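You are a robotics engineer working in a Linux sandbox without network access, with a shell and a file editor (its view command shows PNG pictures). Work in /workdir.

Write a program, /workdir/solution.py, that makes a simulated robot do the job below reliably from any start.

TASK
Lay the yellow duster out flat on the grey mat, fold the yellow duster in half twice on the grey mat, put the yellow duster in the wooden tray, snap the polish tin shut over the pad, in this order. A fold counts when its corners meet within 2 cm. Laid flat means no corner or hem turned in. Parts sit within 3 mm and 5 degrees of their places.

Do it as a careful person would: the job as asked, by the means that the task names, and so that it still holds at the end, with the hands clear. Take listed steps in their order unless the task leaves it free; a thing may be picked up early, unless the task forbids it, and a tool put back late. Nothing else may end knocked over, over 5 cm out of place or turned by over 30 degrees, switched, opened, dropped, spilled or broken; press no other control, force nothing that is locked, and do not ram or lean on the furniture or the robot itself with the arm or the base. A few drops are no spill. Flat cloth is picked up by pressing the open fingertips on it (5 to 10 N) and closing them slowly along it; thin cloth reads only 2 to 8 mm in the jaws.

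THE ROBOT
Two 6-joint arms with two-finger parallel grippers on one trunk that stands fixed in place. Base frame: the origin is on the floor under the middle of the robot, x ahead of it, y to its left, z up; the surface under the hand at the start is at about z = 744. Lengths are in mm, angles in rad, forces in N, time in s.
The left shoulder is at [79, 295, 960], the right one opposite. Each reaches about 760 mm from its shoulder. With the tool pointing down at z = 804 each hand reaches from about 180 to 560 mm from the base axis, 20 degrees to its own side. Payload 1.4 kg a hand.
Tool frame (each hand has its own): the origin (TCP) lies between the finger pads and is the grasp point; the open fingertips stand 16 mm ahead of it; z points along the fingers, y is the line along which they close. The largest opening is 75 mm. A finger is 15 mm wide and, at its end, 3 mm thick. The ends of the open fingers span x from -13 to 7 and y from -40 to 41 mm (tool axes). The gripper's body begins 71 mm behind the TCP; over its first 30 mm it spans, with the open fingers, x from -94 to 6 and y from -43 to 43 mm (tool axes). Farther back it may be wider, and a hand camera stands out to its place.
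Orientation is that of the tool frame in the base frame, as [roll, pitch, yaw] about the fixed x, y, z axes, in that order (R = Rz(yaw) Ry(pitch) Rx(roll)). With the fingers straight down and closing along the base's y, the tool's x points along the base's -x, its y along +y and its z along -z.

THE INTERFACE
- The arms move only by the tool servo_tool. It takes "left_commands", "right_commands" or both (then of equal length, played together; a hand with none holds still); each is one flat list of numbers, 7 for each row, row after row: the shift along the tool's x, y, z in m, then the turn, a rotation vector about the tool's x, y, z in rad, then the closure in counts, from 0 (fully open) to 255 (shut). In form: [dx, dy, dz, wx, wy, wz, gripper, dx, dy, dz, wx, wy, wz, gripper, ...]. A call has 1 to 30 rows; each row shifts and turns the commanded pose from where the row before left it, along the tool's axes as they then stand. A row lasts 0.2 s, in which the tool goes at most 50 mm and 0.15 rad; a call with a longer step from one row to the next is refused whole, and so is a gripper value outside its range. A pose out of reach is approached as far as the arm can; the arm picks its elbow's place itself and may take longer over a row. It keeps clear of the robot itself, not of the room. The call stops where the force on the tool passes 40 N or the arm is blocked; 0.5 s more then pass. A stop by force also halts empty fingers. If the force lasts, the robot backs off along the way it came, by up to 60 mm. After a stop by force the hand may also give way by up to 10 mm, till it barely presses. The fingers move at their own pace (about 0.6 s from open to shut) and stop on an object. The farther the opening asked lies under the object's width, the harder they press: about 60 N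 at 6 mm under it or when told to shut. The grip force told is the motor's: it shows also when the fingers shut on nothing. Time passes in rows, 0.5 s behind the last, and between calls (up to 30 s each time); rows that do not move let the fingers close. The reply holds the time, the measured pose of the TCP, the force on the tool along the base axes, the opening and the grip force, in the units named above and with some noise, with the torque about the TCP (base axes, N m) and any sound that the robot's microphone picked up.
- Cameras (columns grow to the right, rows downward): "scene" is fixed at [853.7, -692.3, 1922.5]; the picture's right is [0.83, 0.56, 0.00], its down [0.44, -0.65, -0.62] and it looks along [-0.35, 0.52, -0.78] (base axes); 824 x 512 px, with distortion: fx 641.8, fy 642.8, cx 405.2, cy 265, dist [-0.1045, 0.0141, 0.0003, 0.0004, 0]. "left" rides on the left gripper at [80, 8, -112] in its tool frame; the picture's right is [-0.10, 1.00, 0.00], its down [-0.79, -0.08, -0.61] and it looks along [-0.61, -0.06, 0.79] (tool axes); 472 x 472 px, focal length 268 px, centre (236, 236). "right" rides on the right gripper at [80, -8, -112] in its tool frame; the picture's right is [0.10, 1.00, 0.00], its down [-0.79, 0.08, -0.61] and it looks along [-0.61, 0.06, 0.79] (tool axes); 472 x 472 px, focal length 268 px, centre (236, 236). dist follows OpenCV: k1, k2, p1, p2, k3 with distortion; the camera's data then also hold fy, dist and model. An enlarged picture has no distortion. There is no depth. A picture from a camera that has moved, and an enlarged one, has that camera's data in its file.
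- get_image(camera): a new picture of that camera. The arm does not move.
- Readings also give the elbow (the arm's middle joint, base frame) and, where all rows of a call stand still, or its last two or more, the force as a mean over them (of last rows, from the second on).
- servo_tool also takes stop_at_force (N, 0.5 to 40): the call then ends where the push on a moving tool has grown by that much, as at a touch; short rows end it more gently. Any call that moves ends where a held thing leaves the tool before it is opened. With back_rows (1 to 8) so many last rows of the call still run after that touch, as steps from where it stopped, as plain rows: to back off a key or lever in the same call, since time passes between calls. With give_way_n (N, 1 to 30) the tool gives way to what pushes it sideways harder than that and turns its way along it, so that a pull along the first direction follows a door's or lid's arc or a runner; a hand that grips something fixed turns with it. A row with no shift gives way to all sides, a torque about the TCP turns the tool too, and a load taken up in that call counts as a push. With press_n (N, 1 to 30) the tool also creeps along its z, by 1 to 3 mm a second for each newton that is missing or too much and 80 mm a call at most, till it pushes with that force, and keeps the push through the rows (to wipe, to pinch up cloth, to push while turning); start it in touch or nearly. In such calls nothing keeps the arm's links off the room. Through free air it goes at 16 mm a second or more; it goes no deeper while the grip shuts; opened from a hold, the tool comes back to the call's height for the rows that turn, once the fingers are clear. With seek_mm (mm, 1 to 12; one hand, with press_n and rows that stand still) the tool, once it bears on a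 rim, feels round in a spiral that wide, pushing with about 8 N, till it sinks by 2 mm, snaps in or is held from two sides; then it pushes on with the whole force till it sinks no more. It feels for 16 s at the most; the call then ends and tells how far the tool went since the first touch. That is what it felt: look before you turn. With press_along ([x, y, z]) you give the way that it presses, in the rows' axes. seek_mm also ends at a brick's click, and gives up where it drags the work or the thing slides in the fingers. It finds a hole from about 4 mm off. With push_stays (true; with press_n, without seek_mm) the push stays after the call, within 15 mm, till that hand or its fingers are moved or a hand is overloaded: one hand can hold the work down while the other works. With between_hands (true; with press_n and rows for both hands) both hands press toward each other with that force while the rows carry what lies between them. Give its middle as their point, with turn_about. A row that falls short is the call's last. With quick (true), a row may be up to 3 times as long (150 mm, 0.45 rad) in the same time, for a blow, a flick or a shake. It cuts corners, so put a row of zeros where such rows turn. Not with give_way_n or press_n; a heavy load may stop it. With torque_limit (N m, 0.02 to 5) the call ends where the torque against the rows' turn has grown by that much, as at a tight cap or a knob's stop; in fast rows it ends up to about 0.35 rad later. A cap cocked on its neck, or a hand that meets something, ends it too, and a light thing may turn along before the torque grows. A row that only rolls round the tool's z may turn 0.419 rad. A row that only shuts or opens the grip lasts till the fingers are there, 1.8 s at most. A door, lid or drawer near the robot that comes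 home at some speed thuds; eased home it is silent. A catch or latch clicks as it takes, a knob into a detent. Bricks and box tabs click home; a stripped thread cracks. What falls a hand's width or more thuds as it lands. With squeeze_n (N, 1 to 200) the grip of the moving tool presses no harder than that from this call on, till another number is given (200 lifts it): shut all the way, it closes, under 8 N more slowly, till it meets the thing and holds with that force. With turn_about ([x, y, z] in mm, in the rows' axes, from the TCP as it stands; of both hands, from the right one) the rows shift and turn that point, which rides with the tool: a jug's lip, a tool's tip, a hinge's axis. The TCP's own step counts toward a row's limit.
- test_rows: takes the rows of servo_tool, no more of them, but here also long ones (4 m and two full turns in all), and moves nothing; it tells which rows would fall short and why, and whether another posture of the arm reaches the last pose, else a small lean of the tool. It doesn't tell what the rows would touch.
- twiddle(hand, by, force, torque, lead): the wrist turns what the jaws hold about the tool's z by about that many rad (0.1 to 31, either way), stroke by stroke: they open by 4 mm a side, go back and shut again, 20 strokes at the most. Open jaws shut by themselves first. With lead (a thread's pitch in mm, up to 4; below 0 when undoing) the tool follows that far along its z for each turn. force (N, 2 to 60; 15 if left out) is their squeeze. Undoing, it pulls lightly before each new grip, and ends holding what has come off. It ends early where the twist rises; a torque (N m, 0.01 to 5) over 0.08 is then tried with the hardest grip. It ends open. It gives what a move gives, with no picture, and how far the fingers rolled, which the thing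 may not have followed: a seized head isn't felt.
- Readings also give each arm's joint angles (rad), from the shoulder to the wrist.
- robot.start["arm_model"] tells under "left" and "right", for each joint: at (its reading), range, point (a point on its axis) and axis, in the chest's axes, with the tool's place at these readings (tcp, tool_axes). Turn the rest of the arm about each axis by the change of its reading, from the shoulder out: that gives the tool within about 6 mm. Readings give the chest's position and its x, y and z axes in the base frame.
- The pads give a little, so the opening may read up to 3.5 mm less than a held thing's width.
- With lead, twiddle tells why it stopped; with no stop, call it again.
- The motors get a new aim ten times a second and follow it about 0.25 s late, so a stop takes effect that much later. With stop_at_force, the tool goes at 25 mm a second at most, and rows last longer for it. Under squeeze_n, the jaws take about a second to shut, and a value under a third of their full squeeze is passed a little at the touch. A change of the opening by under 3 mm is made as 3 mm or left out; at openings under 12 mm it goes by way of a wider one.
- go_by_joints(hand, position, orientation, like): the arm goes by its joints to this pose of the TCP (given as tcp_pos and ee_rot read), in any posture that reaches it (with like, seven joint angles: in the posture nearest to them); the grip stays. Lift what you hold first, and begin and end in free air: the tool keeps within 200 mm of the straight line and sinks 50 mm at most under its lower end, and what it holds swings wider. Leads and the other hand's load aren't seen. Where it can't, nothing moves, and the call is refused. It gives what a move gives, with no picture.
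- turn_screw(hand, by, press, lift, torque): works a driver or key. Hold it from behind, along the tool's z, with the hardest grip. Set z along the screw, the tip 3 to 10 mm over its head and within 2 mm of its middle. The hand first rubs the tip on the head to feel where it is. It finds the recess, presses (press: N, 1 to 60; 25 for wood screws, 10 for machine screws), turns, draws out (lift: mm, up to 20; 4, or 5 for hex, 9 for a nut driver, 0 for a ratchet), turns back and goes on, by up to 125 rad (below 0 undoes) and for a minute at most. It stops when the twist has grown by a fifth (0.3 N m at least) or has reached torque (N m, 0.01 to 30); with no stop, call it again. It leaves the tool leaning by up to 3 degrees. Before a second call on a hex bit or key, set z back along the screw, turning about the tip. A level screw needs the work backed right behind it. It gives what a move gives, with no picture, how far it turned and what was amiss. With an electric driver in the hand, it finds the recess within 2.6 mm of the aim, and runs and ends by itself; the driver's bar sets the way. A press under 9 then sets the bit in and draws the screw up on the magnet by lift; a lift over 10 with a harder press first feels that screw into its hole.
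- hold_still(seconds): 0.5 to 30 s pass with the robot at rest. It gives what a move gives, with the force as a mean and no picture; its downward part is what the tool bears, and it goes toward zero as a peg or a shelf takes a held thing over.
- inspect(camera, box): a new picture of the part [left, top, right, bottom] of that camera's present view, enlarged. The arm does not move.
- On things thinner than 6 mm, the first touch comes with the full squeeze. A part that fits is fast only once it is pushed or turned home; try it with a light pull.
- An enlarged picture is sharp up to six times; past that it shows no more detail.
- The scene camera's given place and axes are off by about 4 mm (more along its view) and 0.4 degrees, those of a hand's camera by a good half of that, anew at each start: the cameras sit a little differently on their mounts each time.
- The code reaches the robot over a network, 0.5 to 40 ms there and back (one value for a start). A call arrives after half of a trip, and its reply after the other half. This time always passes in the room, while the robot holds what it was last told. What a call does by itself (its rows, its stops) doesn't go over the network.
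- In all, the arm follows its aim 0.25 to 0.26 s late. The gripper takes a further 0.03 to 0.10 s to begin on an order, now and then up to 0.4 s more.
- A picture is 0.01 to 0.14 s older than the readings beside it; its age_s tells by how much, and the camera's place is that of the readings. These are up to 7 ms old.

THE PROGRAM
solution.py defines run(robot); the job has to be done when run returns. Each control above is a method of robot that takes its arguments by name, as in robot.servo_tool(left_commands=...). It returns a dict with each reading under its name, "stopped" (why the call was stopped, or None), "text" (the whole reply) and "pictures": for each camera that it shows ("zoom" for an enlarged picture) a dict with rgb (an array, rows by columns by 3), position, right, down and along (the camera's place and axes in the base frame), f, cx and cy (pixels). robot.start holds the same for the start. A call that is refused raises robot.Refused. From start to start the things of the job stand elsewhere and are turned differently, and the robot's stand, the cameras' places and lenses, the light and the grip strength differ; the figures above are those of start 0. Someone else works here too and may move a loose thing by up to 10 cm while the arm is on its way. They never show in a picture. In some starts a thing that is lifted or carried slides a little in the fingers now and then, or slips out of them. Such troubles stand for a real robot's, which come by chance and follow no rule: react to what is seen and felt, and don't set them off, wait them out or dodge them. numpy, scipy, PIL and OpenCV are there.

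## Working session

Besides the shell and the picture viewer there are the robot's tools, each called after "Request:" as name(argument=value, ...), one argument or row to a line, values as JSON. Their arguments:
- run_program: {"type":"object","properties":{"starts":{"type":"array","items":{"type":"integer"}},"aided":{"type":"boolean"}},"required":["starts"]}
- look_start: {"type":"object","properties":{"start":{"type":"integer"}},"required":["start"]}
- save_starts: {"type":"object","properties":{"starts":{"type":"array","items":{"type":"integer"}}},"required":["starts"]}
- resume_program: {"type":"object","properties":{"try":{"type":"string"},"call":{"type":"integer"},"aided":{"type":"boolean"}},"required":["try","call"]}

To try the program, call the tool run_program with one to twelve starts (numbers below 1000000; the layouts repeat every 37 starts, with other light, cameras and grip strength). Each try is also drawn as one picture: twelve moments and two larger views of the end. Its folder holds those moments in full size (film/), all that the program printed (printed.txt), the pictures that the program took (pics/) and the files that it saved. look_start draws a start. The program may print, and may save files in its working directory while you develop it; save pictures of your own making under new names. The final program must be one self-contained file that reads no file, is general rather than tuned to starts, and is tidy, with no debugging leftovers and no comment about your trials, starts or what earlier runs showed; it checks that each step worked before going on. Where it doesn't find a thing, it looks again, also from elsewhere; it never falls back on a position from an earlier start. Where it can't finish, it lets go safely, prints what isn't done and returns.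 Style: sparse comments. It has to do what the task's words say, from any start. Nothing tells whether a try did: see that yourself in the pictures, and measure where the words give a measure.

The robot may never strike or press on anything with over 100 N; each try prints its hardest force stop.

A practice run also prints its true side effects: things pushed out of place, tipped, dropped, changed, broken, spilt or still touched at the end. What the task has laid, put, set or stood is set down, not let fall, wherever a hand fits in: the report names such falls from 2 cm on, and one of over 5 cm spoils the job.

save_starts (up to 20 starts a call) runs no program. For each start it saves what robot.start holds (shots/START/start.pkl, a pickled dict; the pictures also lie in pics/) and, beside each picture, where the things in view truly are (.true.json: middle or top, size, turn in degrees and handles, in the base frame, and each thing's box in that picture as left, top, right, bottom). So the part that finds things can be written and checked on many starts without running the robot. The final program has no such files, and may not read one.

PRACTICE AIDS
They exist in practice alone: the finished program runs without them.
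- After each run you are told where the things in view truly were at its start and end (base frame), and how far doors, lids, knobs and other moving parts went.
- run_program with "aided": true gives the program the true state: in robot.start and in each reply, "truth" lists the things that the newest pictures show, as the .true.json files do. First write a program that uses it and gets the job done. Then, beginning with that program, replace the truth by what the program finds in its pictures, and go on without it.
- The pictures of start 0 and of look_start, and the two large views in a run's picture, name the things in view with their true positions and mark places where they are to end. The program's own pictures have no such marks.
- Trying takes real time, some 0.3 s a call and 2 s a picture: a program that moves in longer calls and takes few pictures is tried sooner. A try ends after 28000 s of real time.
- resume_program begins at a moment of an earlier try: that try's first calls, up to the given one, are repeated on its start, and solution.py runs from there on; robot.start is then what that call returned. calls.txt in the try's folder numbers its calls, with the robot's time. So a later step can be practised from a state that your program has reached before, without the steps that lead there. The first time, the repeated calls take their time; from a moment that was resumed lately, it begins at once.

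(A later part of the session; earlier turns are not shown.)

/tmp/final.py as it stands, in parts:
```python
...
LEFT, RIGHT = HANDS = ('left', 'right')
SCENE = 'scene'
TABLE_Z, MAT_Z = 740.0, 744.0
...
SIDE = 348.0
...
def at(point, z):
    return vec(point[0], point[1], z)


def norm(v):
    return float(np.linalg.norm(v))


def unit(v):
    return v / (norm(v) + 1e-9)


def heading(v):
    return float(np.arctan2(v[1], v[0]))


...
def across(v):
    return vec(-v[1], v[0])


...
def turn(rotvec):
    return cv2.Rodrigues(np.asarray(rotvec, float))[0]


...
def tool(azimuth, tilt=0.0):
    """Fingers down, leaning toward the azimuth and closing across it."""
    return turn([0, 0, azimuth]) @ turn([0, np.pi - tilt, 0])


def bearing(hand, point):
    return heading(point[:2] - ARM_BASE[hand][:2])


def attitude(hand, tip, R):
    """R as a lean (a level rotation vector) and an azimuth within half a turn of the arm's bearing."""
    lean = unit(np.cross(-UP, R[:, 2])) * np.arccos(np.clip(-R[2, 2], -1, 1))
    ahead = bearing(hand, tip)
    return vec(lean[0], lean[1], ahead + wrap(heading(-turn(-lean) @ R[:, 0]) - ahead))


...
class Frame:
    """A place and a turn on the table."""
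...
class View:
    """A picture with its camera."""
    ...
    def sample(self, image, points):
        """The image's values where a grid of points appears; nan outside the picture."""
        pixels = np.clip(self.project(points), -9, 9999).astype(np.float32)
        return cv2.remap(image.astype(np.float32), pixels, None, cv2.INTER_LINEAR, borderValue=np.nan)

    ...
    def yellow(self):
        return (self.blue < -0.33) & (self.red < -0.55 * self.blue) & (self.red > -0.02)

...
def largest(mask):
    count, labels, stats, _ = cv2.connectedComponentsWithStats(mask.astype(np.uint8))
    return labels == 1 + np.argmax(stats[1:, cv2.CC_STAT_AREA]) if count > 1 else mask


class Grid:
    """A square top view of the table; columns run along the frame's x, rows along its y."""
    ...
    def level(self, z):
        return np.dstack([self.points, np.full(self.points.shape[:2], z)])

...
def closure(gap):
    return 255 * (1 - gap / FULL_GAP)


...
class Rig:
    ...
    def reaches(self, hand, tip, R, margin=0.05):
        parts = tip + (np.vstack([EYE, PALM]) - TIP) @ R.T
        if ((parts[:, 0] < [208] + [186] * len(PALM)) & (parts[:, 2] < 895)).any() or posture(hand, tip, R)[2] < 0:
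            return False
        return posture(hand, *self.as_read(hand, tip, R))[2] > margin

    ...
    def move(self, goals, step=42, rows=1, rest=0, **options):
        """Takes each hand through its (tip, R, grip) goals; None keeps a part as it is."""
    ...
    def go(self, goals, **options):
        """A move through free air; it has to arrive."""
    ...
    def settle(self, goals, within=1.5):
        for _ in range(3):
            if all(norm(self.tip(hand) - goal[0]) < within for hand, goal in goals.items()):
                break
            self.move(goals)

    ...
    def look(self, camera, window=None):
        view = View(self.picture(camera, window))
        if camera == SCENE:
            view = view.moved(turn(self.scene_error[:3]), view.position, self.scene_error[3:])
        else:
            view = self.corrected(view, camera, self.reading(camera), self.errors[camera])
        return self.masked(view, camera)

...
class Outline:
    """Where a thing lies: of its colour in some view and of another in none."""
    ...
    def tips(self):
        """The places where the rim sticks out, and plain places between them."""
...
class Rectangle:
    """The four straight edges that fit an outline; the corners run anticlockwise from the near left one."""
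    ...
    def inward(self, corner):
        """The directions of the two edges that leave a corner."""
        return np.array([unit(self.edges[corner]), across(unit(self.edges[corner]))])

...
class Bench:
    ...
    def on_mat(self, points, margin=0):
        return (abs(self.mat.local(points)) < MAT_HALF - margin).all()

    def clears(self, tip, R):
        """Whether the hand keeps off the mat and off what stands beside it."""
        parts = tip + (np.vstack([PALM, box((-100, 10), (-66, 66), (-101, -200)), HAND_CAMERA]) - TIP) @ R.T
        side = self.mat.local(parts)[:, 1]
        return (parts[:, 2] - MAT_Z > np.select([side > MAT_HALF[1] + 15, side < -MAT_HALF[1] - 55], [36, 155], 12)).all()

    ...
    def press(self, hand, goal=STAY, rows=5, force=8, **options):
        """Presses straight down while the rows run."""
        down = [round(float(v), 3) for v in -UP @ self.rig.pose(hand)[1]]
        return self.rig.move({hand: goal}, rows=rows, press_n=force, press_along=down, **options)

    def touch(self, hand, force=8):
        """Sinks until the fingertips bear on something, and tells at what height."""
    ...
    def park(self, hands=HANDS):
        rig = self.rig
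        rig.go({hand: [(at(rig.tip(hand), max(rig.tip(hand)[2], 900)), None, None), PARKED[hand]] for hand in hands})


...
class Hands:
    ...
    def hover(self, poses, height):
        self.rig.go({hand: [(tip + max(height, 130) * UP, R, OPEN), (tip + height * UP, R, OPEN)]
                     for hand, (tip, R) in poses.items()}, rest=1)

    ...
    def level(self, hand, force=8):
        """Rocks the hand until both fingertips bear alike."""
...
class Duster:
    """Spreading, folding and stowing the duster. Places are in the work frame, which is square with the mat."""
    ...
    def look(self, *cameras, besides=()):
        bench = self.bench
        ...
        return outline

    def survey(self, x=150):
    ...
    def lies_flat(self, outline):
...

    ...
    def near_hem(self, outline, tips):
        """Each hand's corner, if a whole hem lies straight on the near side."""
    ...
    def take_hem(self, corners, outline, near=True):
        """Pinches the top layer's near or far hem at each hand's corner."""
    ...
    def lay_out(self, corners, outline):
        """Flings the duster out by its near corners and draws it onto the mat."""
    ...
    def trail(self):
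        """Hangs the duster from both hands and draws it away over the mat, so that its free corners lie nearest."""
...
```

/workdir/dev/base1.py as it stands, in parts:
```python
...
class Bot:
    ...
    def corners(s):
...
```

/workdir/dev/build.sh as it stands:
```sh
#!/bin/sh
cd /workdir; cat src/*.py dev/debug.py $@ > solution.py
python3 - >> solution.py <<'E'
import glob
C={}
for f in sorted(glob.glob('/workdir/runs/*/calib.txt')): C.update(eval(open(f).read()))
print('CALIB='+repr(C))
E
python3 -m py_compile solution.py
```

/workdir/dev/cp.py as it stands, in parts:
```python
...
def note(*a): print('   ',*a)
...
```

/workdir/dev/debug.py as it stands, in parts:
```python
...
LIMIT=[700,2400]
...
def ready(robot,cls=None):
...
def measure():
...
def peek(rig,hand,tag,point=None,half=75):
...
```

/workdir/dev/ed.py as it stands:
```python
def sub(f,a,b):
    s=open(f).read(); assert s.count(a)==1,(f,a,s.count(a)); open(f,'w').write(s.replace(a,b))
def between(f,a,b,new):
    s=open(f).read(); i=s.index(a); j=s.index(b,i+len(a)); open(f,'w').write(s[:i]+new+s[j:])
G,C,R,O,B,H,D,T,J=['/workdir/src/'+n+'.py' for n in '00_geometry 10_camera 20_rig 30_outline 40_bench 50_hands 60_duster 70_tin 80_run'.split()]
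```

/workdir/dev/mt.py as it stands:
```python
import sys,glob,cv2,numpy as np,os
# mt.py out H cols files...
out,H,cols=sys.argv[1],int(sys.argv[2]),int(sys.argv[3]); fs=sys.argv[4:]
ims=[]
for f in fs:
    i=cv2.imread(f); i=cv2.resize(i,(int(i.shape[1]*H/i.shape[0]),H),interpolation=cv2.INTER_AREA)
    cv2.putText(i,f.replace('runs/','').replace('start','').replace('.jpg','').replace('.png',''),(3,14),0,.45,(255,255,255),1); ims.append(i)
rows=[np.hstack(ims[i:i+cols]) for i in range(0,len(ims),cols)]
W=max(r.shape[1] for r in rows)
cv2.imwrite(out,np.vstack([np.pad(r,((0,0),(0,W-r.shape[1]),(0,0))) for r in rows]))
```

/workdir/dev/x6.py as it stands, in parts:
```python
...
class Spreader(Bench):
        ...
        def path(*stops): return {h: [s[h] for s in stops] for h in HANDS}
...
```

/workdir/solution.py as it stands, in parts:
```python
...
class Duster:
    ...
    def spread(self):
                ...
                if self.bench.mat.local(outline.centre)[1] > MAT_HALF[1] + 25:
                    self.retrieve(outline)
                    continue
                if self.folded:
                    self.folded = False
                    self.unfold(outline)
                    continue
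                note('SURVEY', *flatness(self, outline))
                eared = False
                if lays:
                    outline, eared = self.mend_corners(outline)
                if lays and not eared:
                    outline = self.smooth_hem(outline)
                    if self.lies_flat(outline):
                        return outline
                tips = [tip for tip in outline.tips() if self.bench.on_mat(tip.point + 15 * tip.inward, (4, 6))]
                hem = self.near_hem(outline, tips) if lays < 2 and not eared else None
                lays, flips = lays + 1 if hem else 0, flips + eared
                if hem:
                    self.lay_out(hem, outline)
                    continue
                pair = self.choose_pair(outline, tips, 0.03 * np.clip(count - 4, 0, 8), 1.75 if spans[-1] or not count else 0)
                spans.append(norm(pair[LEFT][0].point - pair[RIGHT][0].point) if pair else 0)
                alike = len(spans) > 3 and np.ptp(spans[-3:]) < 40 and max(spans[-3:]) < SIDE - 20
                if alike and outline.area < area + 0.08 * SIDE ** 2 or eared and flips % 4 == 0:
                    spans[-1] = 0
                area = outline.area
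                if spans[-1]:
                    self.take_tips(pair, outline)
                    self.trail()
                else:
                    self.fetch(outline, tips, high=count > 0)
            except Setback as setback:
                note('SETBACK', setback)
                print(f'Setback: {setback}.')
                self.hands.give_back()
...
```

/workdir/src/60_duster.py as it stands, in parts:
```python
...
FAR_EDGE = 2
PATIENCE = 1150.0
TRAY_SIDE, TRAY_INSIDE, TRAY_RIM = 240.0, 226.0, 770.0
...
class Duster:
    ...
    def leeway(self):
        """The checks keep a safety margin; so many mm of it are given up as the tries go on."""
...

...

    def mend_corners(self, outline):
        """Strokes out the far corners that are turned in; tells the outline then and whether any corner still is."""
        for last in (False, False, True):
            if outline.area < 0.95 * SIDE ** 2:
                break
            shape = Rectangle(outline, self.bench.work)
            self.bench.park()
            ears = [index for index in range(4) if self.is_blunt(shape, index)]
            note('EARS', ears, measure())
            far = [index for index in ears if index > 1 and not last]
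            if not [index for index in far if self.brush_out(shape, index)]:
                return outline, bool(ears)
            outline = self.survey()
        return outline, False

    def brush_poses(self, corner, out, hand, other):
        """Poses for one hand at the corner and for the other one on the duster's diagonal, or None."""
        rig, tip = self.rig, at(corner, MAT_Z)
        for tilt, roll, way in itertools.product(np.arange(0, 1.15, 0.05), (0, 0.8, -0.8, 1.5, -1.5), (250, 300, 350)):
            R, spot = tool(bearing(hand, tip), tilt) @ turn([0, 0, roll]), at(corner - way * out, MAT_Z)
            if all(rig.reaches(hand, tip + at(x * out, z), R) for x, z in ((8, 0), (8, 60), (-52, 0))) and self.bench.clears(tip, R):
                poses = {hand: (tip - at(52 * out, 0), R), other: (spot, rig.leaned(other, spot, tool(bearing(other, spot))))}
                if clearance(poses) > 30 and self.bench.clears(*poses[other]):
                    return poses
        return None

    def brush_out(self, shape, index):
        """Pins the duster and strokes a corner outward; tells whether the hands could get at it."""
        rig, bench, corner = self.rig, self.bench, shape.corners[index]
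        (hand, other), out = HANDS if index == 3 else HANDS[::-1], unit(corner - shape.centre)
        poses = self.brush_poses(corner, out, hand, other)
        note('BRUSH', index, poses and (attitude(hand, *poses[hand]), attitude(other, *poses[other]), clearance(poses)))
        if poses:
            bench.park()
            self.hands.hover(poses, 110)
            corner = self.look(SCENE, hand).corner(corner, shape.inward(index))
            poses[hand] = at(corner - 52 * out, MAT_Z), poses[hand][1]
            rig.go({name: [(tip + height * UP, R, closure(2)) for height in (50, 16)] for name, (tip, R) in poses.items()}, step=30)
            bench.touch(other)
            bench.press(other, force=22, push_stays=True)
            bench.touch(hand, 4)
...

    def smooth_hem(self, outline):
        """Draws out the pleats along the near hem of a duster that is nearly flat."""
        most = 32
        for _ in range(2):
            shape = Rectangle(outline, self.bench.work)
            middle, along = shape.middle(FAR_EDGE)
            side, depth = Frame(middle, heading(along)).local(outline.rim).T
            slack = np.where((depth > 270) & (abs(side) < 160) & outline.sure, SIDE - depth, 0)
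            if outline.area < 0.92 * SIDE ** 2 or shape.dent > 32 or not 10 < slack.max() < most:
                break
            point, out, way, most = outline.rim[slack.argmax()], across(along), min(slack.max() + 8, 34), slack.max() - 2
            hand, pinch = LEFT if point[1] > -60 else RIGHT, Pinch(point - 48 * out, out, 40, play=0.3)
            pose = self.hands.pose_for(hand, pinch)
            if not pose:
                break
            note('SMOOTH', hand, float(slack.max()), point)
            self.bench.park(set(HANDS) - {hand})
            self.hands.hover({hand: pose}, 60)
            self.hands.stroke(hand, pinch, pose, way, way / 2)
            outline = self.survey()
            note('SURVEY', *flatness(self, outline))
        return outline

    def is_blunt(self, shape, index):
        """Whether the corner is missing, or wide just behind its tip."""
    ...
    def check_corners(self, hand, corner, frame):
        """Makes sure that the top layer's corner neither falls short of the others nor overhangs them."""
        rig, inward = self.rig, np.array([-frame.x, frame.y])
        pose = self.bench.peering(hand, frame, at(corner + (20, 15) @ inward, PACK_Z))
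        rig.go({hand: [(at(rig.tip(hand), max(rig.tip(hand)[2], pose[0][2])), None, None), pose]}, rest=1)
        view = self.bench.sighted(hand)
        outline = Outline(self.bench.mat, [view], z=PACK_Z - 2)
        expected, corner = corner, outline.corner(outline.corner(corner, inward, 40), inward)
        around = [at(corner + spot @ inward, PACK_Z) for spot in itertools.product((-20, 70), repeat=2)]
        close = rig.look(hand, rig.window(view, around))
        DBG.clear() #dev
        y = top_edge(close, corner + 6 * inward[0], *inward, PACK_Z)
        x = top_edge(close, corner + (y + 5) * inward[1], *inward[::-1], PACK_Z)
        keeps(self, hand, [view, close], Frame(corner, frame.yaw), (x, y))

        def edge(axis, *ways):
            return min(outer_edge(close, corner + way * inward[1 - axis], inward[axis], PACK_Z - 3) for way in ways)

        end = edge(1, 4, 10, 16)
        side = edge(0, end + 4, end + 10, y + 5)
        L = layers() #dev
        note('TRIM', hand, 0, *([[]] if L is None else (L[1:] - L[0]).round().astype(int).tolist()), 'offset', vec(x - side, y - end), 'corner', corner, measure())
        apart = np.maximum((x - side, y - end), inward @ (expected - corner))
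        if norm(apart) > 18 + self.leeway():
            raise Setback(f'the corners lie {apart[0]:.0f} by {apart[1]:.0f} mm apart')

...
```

View /workdir/view/ear.png

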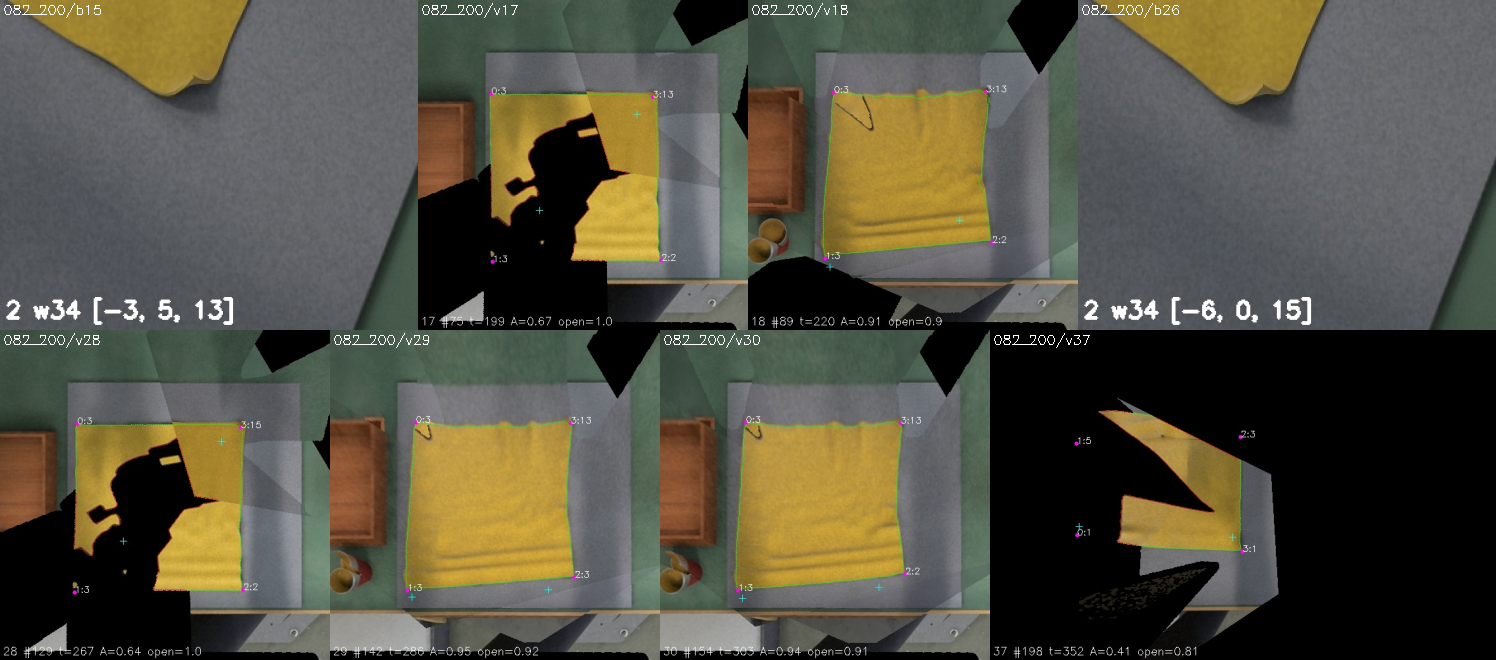

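```bash
cd /workdir && cat > dev/e83.py <<'EOF'
import sys; sys.path.insert(0,'dev')
from ed import *
between(D,"    def mend_corners(self, outline):","    def smooth_hem(",'''    def mend_corners(self, outline):
        """Irons out the far corners that are turned in; tells the outline then and whether any corner still is."""
        if outline.area < 0.95 * SIDE ** 2:
            return outline, False
        shape = Rectangle(outline, self.bench.work)
        self.bench.park()
        ears = [index for index in range(4) if self.is_blunt(shape, index)]
        note('EARS', ears, measure())
        for index in [index for index in ears if index > 1]:
            self.iron_ear(shape, index)
            outline = None
        ears = [index for index in ears if index < 2 or self.is_blunt(shape, index)]
        return outline or self.survey(), bool(ears)

    def iron_ear(self, shape, index):
        """Skims outward over a far corner, so that its upturned tip is pushed over, and presses the crease flat."""
        rig, bench, corner = self.rig, self.bench, shape.corners[index]
        hand, out, tip = LEFT if index == 3 else RIGHT, unit(corner - shape.centre), at(corner, MAT_Z)
        holds = (tool(bearing(hand, tip), tilt) @ turn([0, 0, roll])
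                 for tilt, roll in itertools.product(np.arange(0, 1.15, 0.05), (0, 0.8, -0.8, 1.5, -1.5)))
        R = next((R for R in holds if bench.clears(tip, R)
                  and all(rig.reaches(hand, tip + at(x * out, z), R) for x, z in ((0, 0), (0, 60), (-48, 0)))), None)
        note('IRON EAR', index, None if R is None else attitude(hand, tip, R))
        if R is None:
            return
        self.hands.hover({hand: (tip - at(48 * out, 0), R)}, 110)
        corner = self.look(SCENE, hand).corner(corner, shape.inward(index))
        rig.go({hand: [(at(corner - 48 * out, MAT_Z + height), R, closure(2)) for height in (50, 14)]}, step=30)
        for inset, force in ((17, 4), (7, 9)):
            skim = bench.touch(hand, force) + 7
            note('  touched', (rig.tip(hand)[:2] - corner) @ out, (rig.tip(hand)[:2] - corner) @ across(out), rig.tip(hand)[2], rig.force(hand))
            rig.settle({hand: (at(rig.tip(hand), skim), R, None)})
            rig.move({hand: (at(corner - inset * out, skim), R, None)}, step=8)
            note('  skimmed', (rig.tip(hand)[:2] - corner) @ out, rig.tip(hand)[2] - skim, rig.force(hand), measure())
        bench.touch(hand, 9)
        bench.press(hand, force=12)
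        note('  touched', (rig.tip(hand)[:2] - corner) @ out, (rig.tip(hand)[:2] - corner) @ across(out), rig.tip(hand)[2], rig.force(hand))
        peek(rig, hand, 'ear')
        rig.go({hand: (rig.tip(hand) + at(10 * out, 60), None, None)}, step=20)
        bench.park([hand])

''')
sub(D,"        side = edge(0, end + 4, end + 10, y + 5)\n","        side = edge(0, end + 4, end + 10, end + 18, end + 26, y + 5)\n")
sub(D,"        apart = np.maximum((x - side, y - end), inward @ (expected - corner))\n        if norm(apart) > 18 + self.leeway():",
"        stagger = edge(0, end + 5) - side, edge(1, side + 5) - end\n        apart = np.max([(x - side, y - end), stagger, inward @ (expected - corner)], axis=0)\n        if norm(apart) > 16.5 + self.leeway():")
sub(D,"PATIENCE = 1150.0","PATIENCE = 1100.0")
EOF
python3 dev/e83.py && python3 dev/final.py dev/clean83.py
cat > dev/x11.py <<'EOF'
def main(robot):
    LIMIT[:]=[900,330]
    b=ready(robot); d=Duster(b)
    o=d.survey(); hem=d.near_hem(o,o.tips())
    d.take_hem(hem,o); d.trail()
    o=d.survey(); d.lay_out(d.near_hem(o,o.tips()),o)
    o,e=d.mend_corners(d.survey()); note('FLAT',e,d.lies_flat(o),measure())
EOF
sh dev/build.sh dev/x11.py
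```

```text
undefined set()
unused []
unused attrs set()
2044 lines; long []
```

Request:
resume_program(
  try="080_start200",
  call=93,
  aided=true,
)

```text
start 200: the program ran to its end; ended at 225 s after 99 calls; force stops 0; side effects: none; picture: runs/083_start200/film.png
truly, at the start (base frame, mm): yellow duster middle [360.0, 55.0, 767.0], its own corners [[322.0, 95.0, 747.0], [271.0, 5.0, 756.0], [354.0, 44.0, 780.0], [456.0, 149.0, 754.0]], 23% lying open; grey mat top [495.0, -125.0, 744.0], turned -90.0 degrees; wooden tray top [510.0, 270.0, 746.0], turned -90.0 degrees; polish tin middle [332.0, 205.0, 763.0], turned 170.0 degrees; round pad middle [455.0, 428.0, 748.0], turned -88.0 degrees; polish tin lid middle [314.0, 307.0, 746.0], turned 12.0 degrees; wooden tray middle [510.0, 270.0, 755.0], turned -90.0 degrees
truly, at the end (base frame, mm): yellow duster middle [468.0, -66.0, 745.0], its own corners [[647.0, 112.0, 746.0], [290.0, 110.0, 745.0], [292.0, -248.0, 747.0], [643.0, -233.0, 756.0]], 100% lying open; grey mat top [495.0, -125.0, 744.0], turned -90.0 degrees; wooden tray top [510.0, 270.0, 746.0], turned -90.0 degrees; polish tin middle [332.0, 205.0, 763.0], turned 170.0 degrees; round pad middle [455.0, 428.0, 748.0], turned -88.0 degrees; polish tin lid middle [314.0, 307.0, 746.0], turned 12.0 degrees
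```

```bash
cd /workdir; d=$(ls -d runs/083*); grep -E "EAR|touched|skimmed|BLUNT|FLAT|SETBACK|Error|line" $d/log.txt | cut -c1-200; python3 dev/mt.py view/ear.png 300 4 $(ls $d/b*.jpg | tail -3) $(ls $d/*.jpg | grep -v -E '/(v|b)[0-9]')
```

```text
BLUNT 13 0 width 12.5 tip 7.5 true [-10, 0, 1]
BLUNT 14 1 width 13.5 tip 1.5 true [0, -5, 3]
BLUNT 15 2 width 33.0 tip -8.5 true [-3, 4, 15]
BLUNT 16 3 width 12.5 tip 0.0 true [-1, 0, 2]
EARS [2] TRUE [[647, 112, 746], [290, 111, 745], [292, -248, 747], [640, -233, 759]] pairs [345. 357. 349. 345.] all 506 top 759.0
IRON EAR 2 [ 0.  -0.3 -1.4]
  touched -49.1 1.02 738.32 [-2.8 -1.2  5.2]
  skimmed -14.97 2.93 [-2.3  0.5  0.1] TRUE [[647, 112, 746], [290, 111, 745], [292, -248, 747], [640, -233, 758]] pairs [345. 357. 348. 345.] all 506 top 758.0
  touched -16.79 1.13 737.84 [-1.9 -1.2  7.8]
  skimmed -6.1 4.69 [1.9 0.  0. ] TRUE [[647, 112, 746], [290, 111, 745], [292, -248, 747], [642, -235, 756]] pairs [347. 357. 350. 347.] all 506 top 756.0
  touched -6.96 4.65 736.79 [-3.6 -2.2 12. ]
BLUNT 19 2 width 32.0 tip -6.5 true [0, 4, 12]
FLAT True True TRUE [[647, 112, 746], [290, 110, 745], [292, -248, 747], [643, -233, 756]] pairs [345. 357. 351. 345.] all 506 top 756.0
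```

View /workdir/view/ear.png

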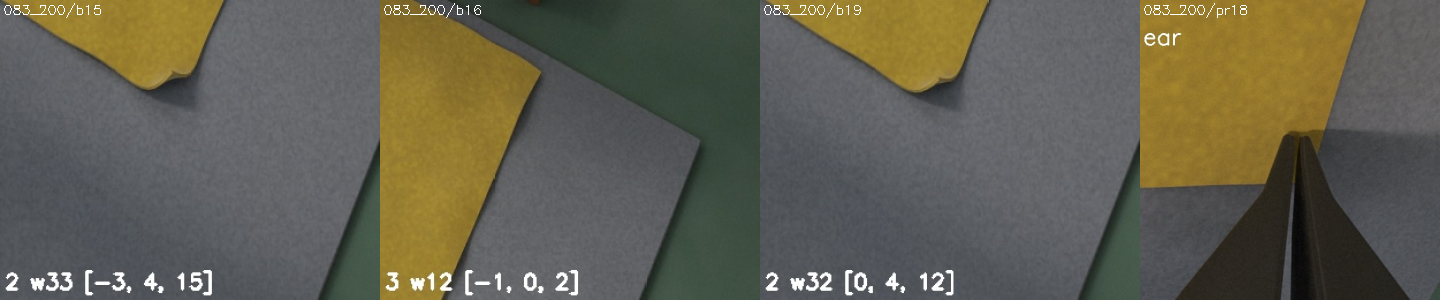

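```bash
cd /workdir && cat > dev/e84.py <<'EOF'
import sys; sys.path.insert(0,'dev')
from ed import *
between(D,"                eared = False\n","                if hem:\n","""                outline, ears = self.mend_corners(outline) if lays else (outline, [])
                if lays and (not ears or flips >= (3 if min(ears) > 1 else 9)):
                    outline = self.smooth_hem(outline)
                    if self.lies_flat(outline):
                        if ears:
                            print('A corner of the duster stays creased.')
                        return outline
                tips = [tip for tip in outline.tips() if self.bench.on_mat(tip.point + 15 * tip.inward, (4, 6))]
                hem = self.near_hem(outline, tips) if lays < 2 and not ears else None
                lays, flips = lays + 1 if hem else 0, flips + bool(ears)
""")
between(D,"                alike = len(spans)","                area = outline.area\n","""                recent = 3 if outline.area < 0.6 * SIDE ** 2 else 5
                alike = len(spans) > recent and np.ptp(spans[-recent:]) < 40 and max(spans[-recent:]) < SIDE - 20
                if alike and outline.area < area + 0.08 * SIDE ** 2 or ears and flips % 6 == 0:
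                    spans[-1] = 0
""")
sub(D,"tells the outline then and whether any corner still is.","tells the outline then and the corners that still are.")
sub(D,"            return outline, False\n","            return outline, []\n")
sub(D,"return outline or self.survey(), bool(ears)","return outline or self.survey(), ears")
sub(D,"        note('EARS', ears, measure())\n","        if ears:\n            print(f'Setback: a {\"near\" if ears[0] < 2 else \"far\"} corner is turned in.')\n")
EOF
python3 dev/e84.py && python3 dev/final.py && cat > dev/nb.py <<'EOF'
import sys,glob,json,cv2,numpy as np,os
sys.path.insert(0,'/workdir'); from solution import *
def load(f):
    j=json.load(open(f)); j['rgb']=cv2.imread(f[:-4]+'png')[...,::-1].copy(); return View(j)
for st,ns in ((200,[141]),(204,[745]),(211,[185]),(202,[235]),(206,[590]),(209,[340]),(205,[118]),(210,[202]),(201,[271,373]),(203,[221,294,463,556,898]),(208,[566,624,728,884])):
  for n in ns:
    v=load(f'runs/080_start{st}/pics/{n}_zoom.json'); o=Outline(Frame((500,-150),0),[v]); sh=Rectangle(o,Frame((0,0),0)); out=[]
    for c in sh.corners:
        spots=Grid(Frame(c,heading(c-sh.centre)),36,0.5).level(MAT_Z+2)
        cloth=largest(v.sample(v.yellow(),spots)>0.5); tip=np.flatnonzero(cloth.sum(0)>1).max(initial=0)
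        out.append((round(0.5*cloth[:,max(tip-10,0):tip+1].any(1).sum()),round(tip/2-36)))
    print(st,n,out)
EOF
python3 dev/nb.py; sed -n '/    def spread/,/    def leeway/p' solution.py
```

```text
undefined set()
unused []
unused attrs set()
2047 lines; long []
200 141 [(13, -2), (32, -8), (12, -4), (17, -2)]
204 745 [(14, 2), (33, -10), (16, 0), (14, 2)]
211 185 [(16, 0), (18, 0), (16, -5), (10, -6)]
202 235 [(12, 2), (14, -2), (30, -9), (16, -2)]
206 590 [(16, 1), (22, -5), (14, -4), (14, -4)]
209 340 [(12, 2), (13, 0), (20, -9), (15, -3)]
205 118 [(0, -36), (14, -2), (15, -2), (16, -6)]
210 202 [(12, -1), (13, 0), (16, -6), (16, -2)]
201 271 [(16, 0), (12, 1), (14, -6), (10, 0)]
201 373 [(12, 1), (14, 0), (14, -4), (12, -4)]
203 221 [(13, 4), (34, -10), (16, 0), (32, -14)]
203 294 [(40, -20), (16, 0), (48, -23), (16, -2)]
203 463 [(37, -6), (16, 0), (38, -26), (17, 4)]
203 556 [(12, 2), (15, 0), (32, -31), (14, 1)]
203 898 [(20, -2), (16, 2), (25, -15), (20, -4)]
208 566 [(10, 1), (16, -2), (28, -9), (13, 8)]
208 624 [(30, 0), (16, 4), (12, -2), (16, -3)]
208 728 [(12, 1), (15, 1), (34, -11), (14, 5)]
208 884 [(17, 4), (19, -4), (13, -1), (20, -10)]
    def spread(self):
        """Hangs the duster from its nearest tips and trails it over the mat until a whole hem shows, then lays it out."""
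        lays, flips, area, spans = 0, 0, 0, [0]
        for count in range(60):
            if self.rig.jolts > 3:
                raise DeadEnd('the arms meet with too much resistance')
            if self.rig.state['time_s'] > PATIENCE:
                break
            try:
                outline = self.survey()
                if self.bench.mat.local(outline.centre)[1] > MAT_HALF[1] + 25:
                    self.retrieve(outline)
                    continue
                if self.folded:
                    self.folded = False
                    self.unfold(outline)
                    continue
                outline, ears = self.mend_corners(outline) if lays else (outline, [])
                if lays and (not ears or flips >= (3 if min(ears) > 1 else 9)):
                    outline = self.smooth_hem(outline)
                    if self.lies_flat(outline):
                        if ears:
                            print('A corner of the duster stays creased.')
                        return outline
                tips = [tip for tip in outline.tips() if self.bench.on_mat(tip.point + 15 * tip.inward, (4, 6))]
                hem = self.near_hem(outline, tips) if lays < 2 and not ears else None
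                lays, flips = lays + 1 if hem else 0, flips + bool(ears)
                if hem:
                    self.lay_out(hem, outline)
                    continue
                pair = self.choose_pair(outline, tips, 0.03 * np.clip(count - 4, 0, 8), 1.75 if spans[-1] or not count else 0)
                spans.append(norm(pair[LEFT][0].point - pair[RIGHT][0].point) if pair else 0)
                recent = 3 if outline.area < 0.6 * SIDE ** 2 else 5
                alike = len(spans) > recent and np.ptp(spans[-recent:]) < 40 and max(spans[-recent:]) < SIDE - 20
                if alike and outline.area < area + 0.08 * SIDE ** 2 or ears and flips % 6 == 0:
                    spans[-1] = 0
                area = outline.area
                if spans[-1]:
                    self.take_tips(pair, outline)
                    self.trail()
                else:
                    self.fetch(outline, tips, high=count > 0)
            except Setback as setback:
                print(f'Setback: {setback}.')
                self.hands.give_back()
        raise DeadEnd('the duster does not lie flat')

    def leeway(self):
```

```bash
cd /workdir && cp -r src src_084 && cp solution.py dev/solution_084.py && grep -n "PATIENCE" solution.py && wc -l solution.py && python3 -c "import solution; print('ok')"
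```

```text
1156:PATIENCE = 1100.0
1233:            if self.rig.state['time_s'] > PATIENCE:
2046 solution.py
ok
```

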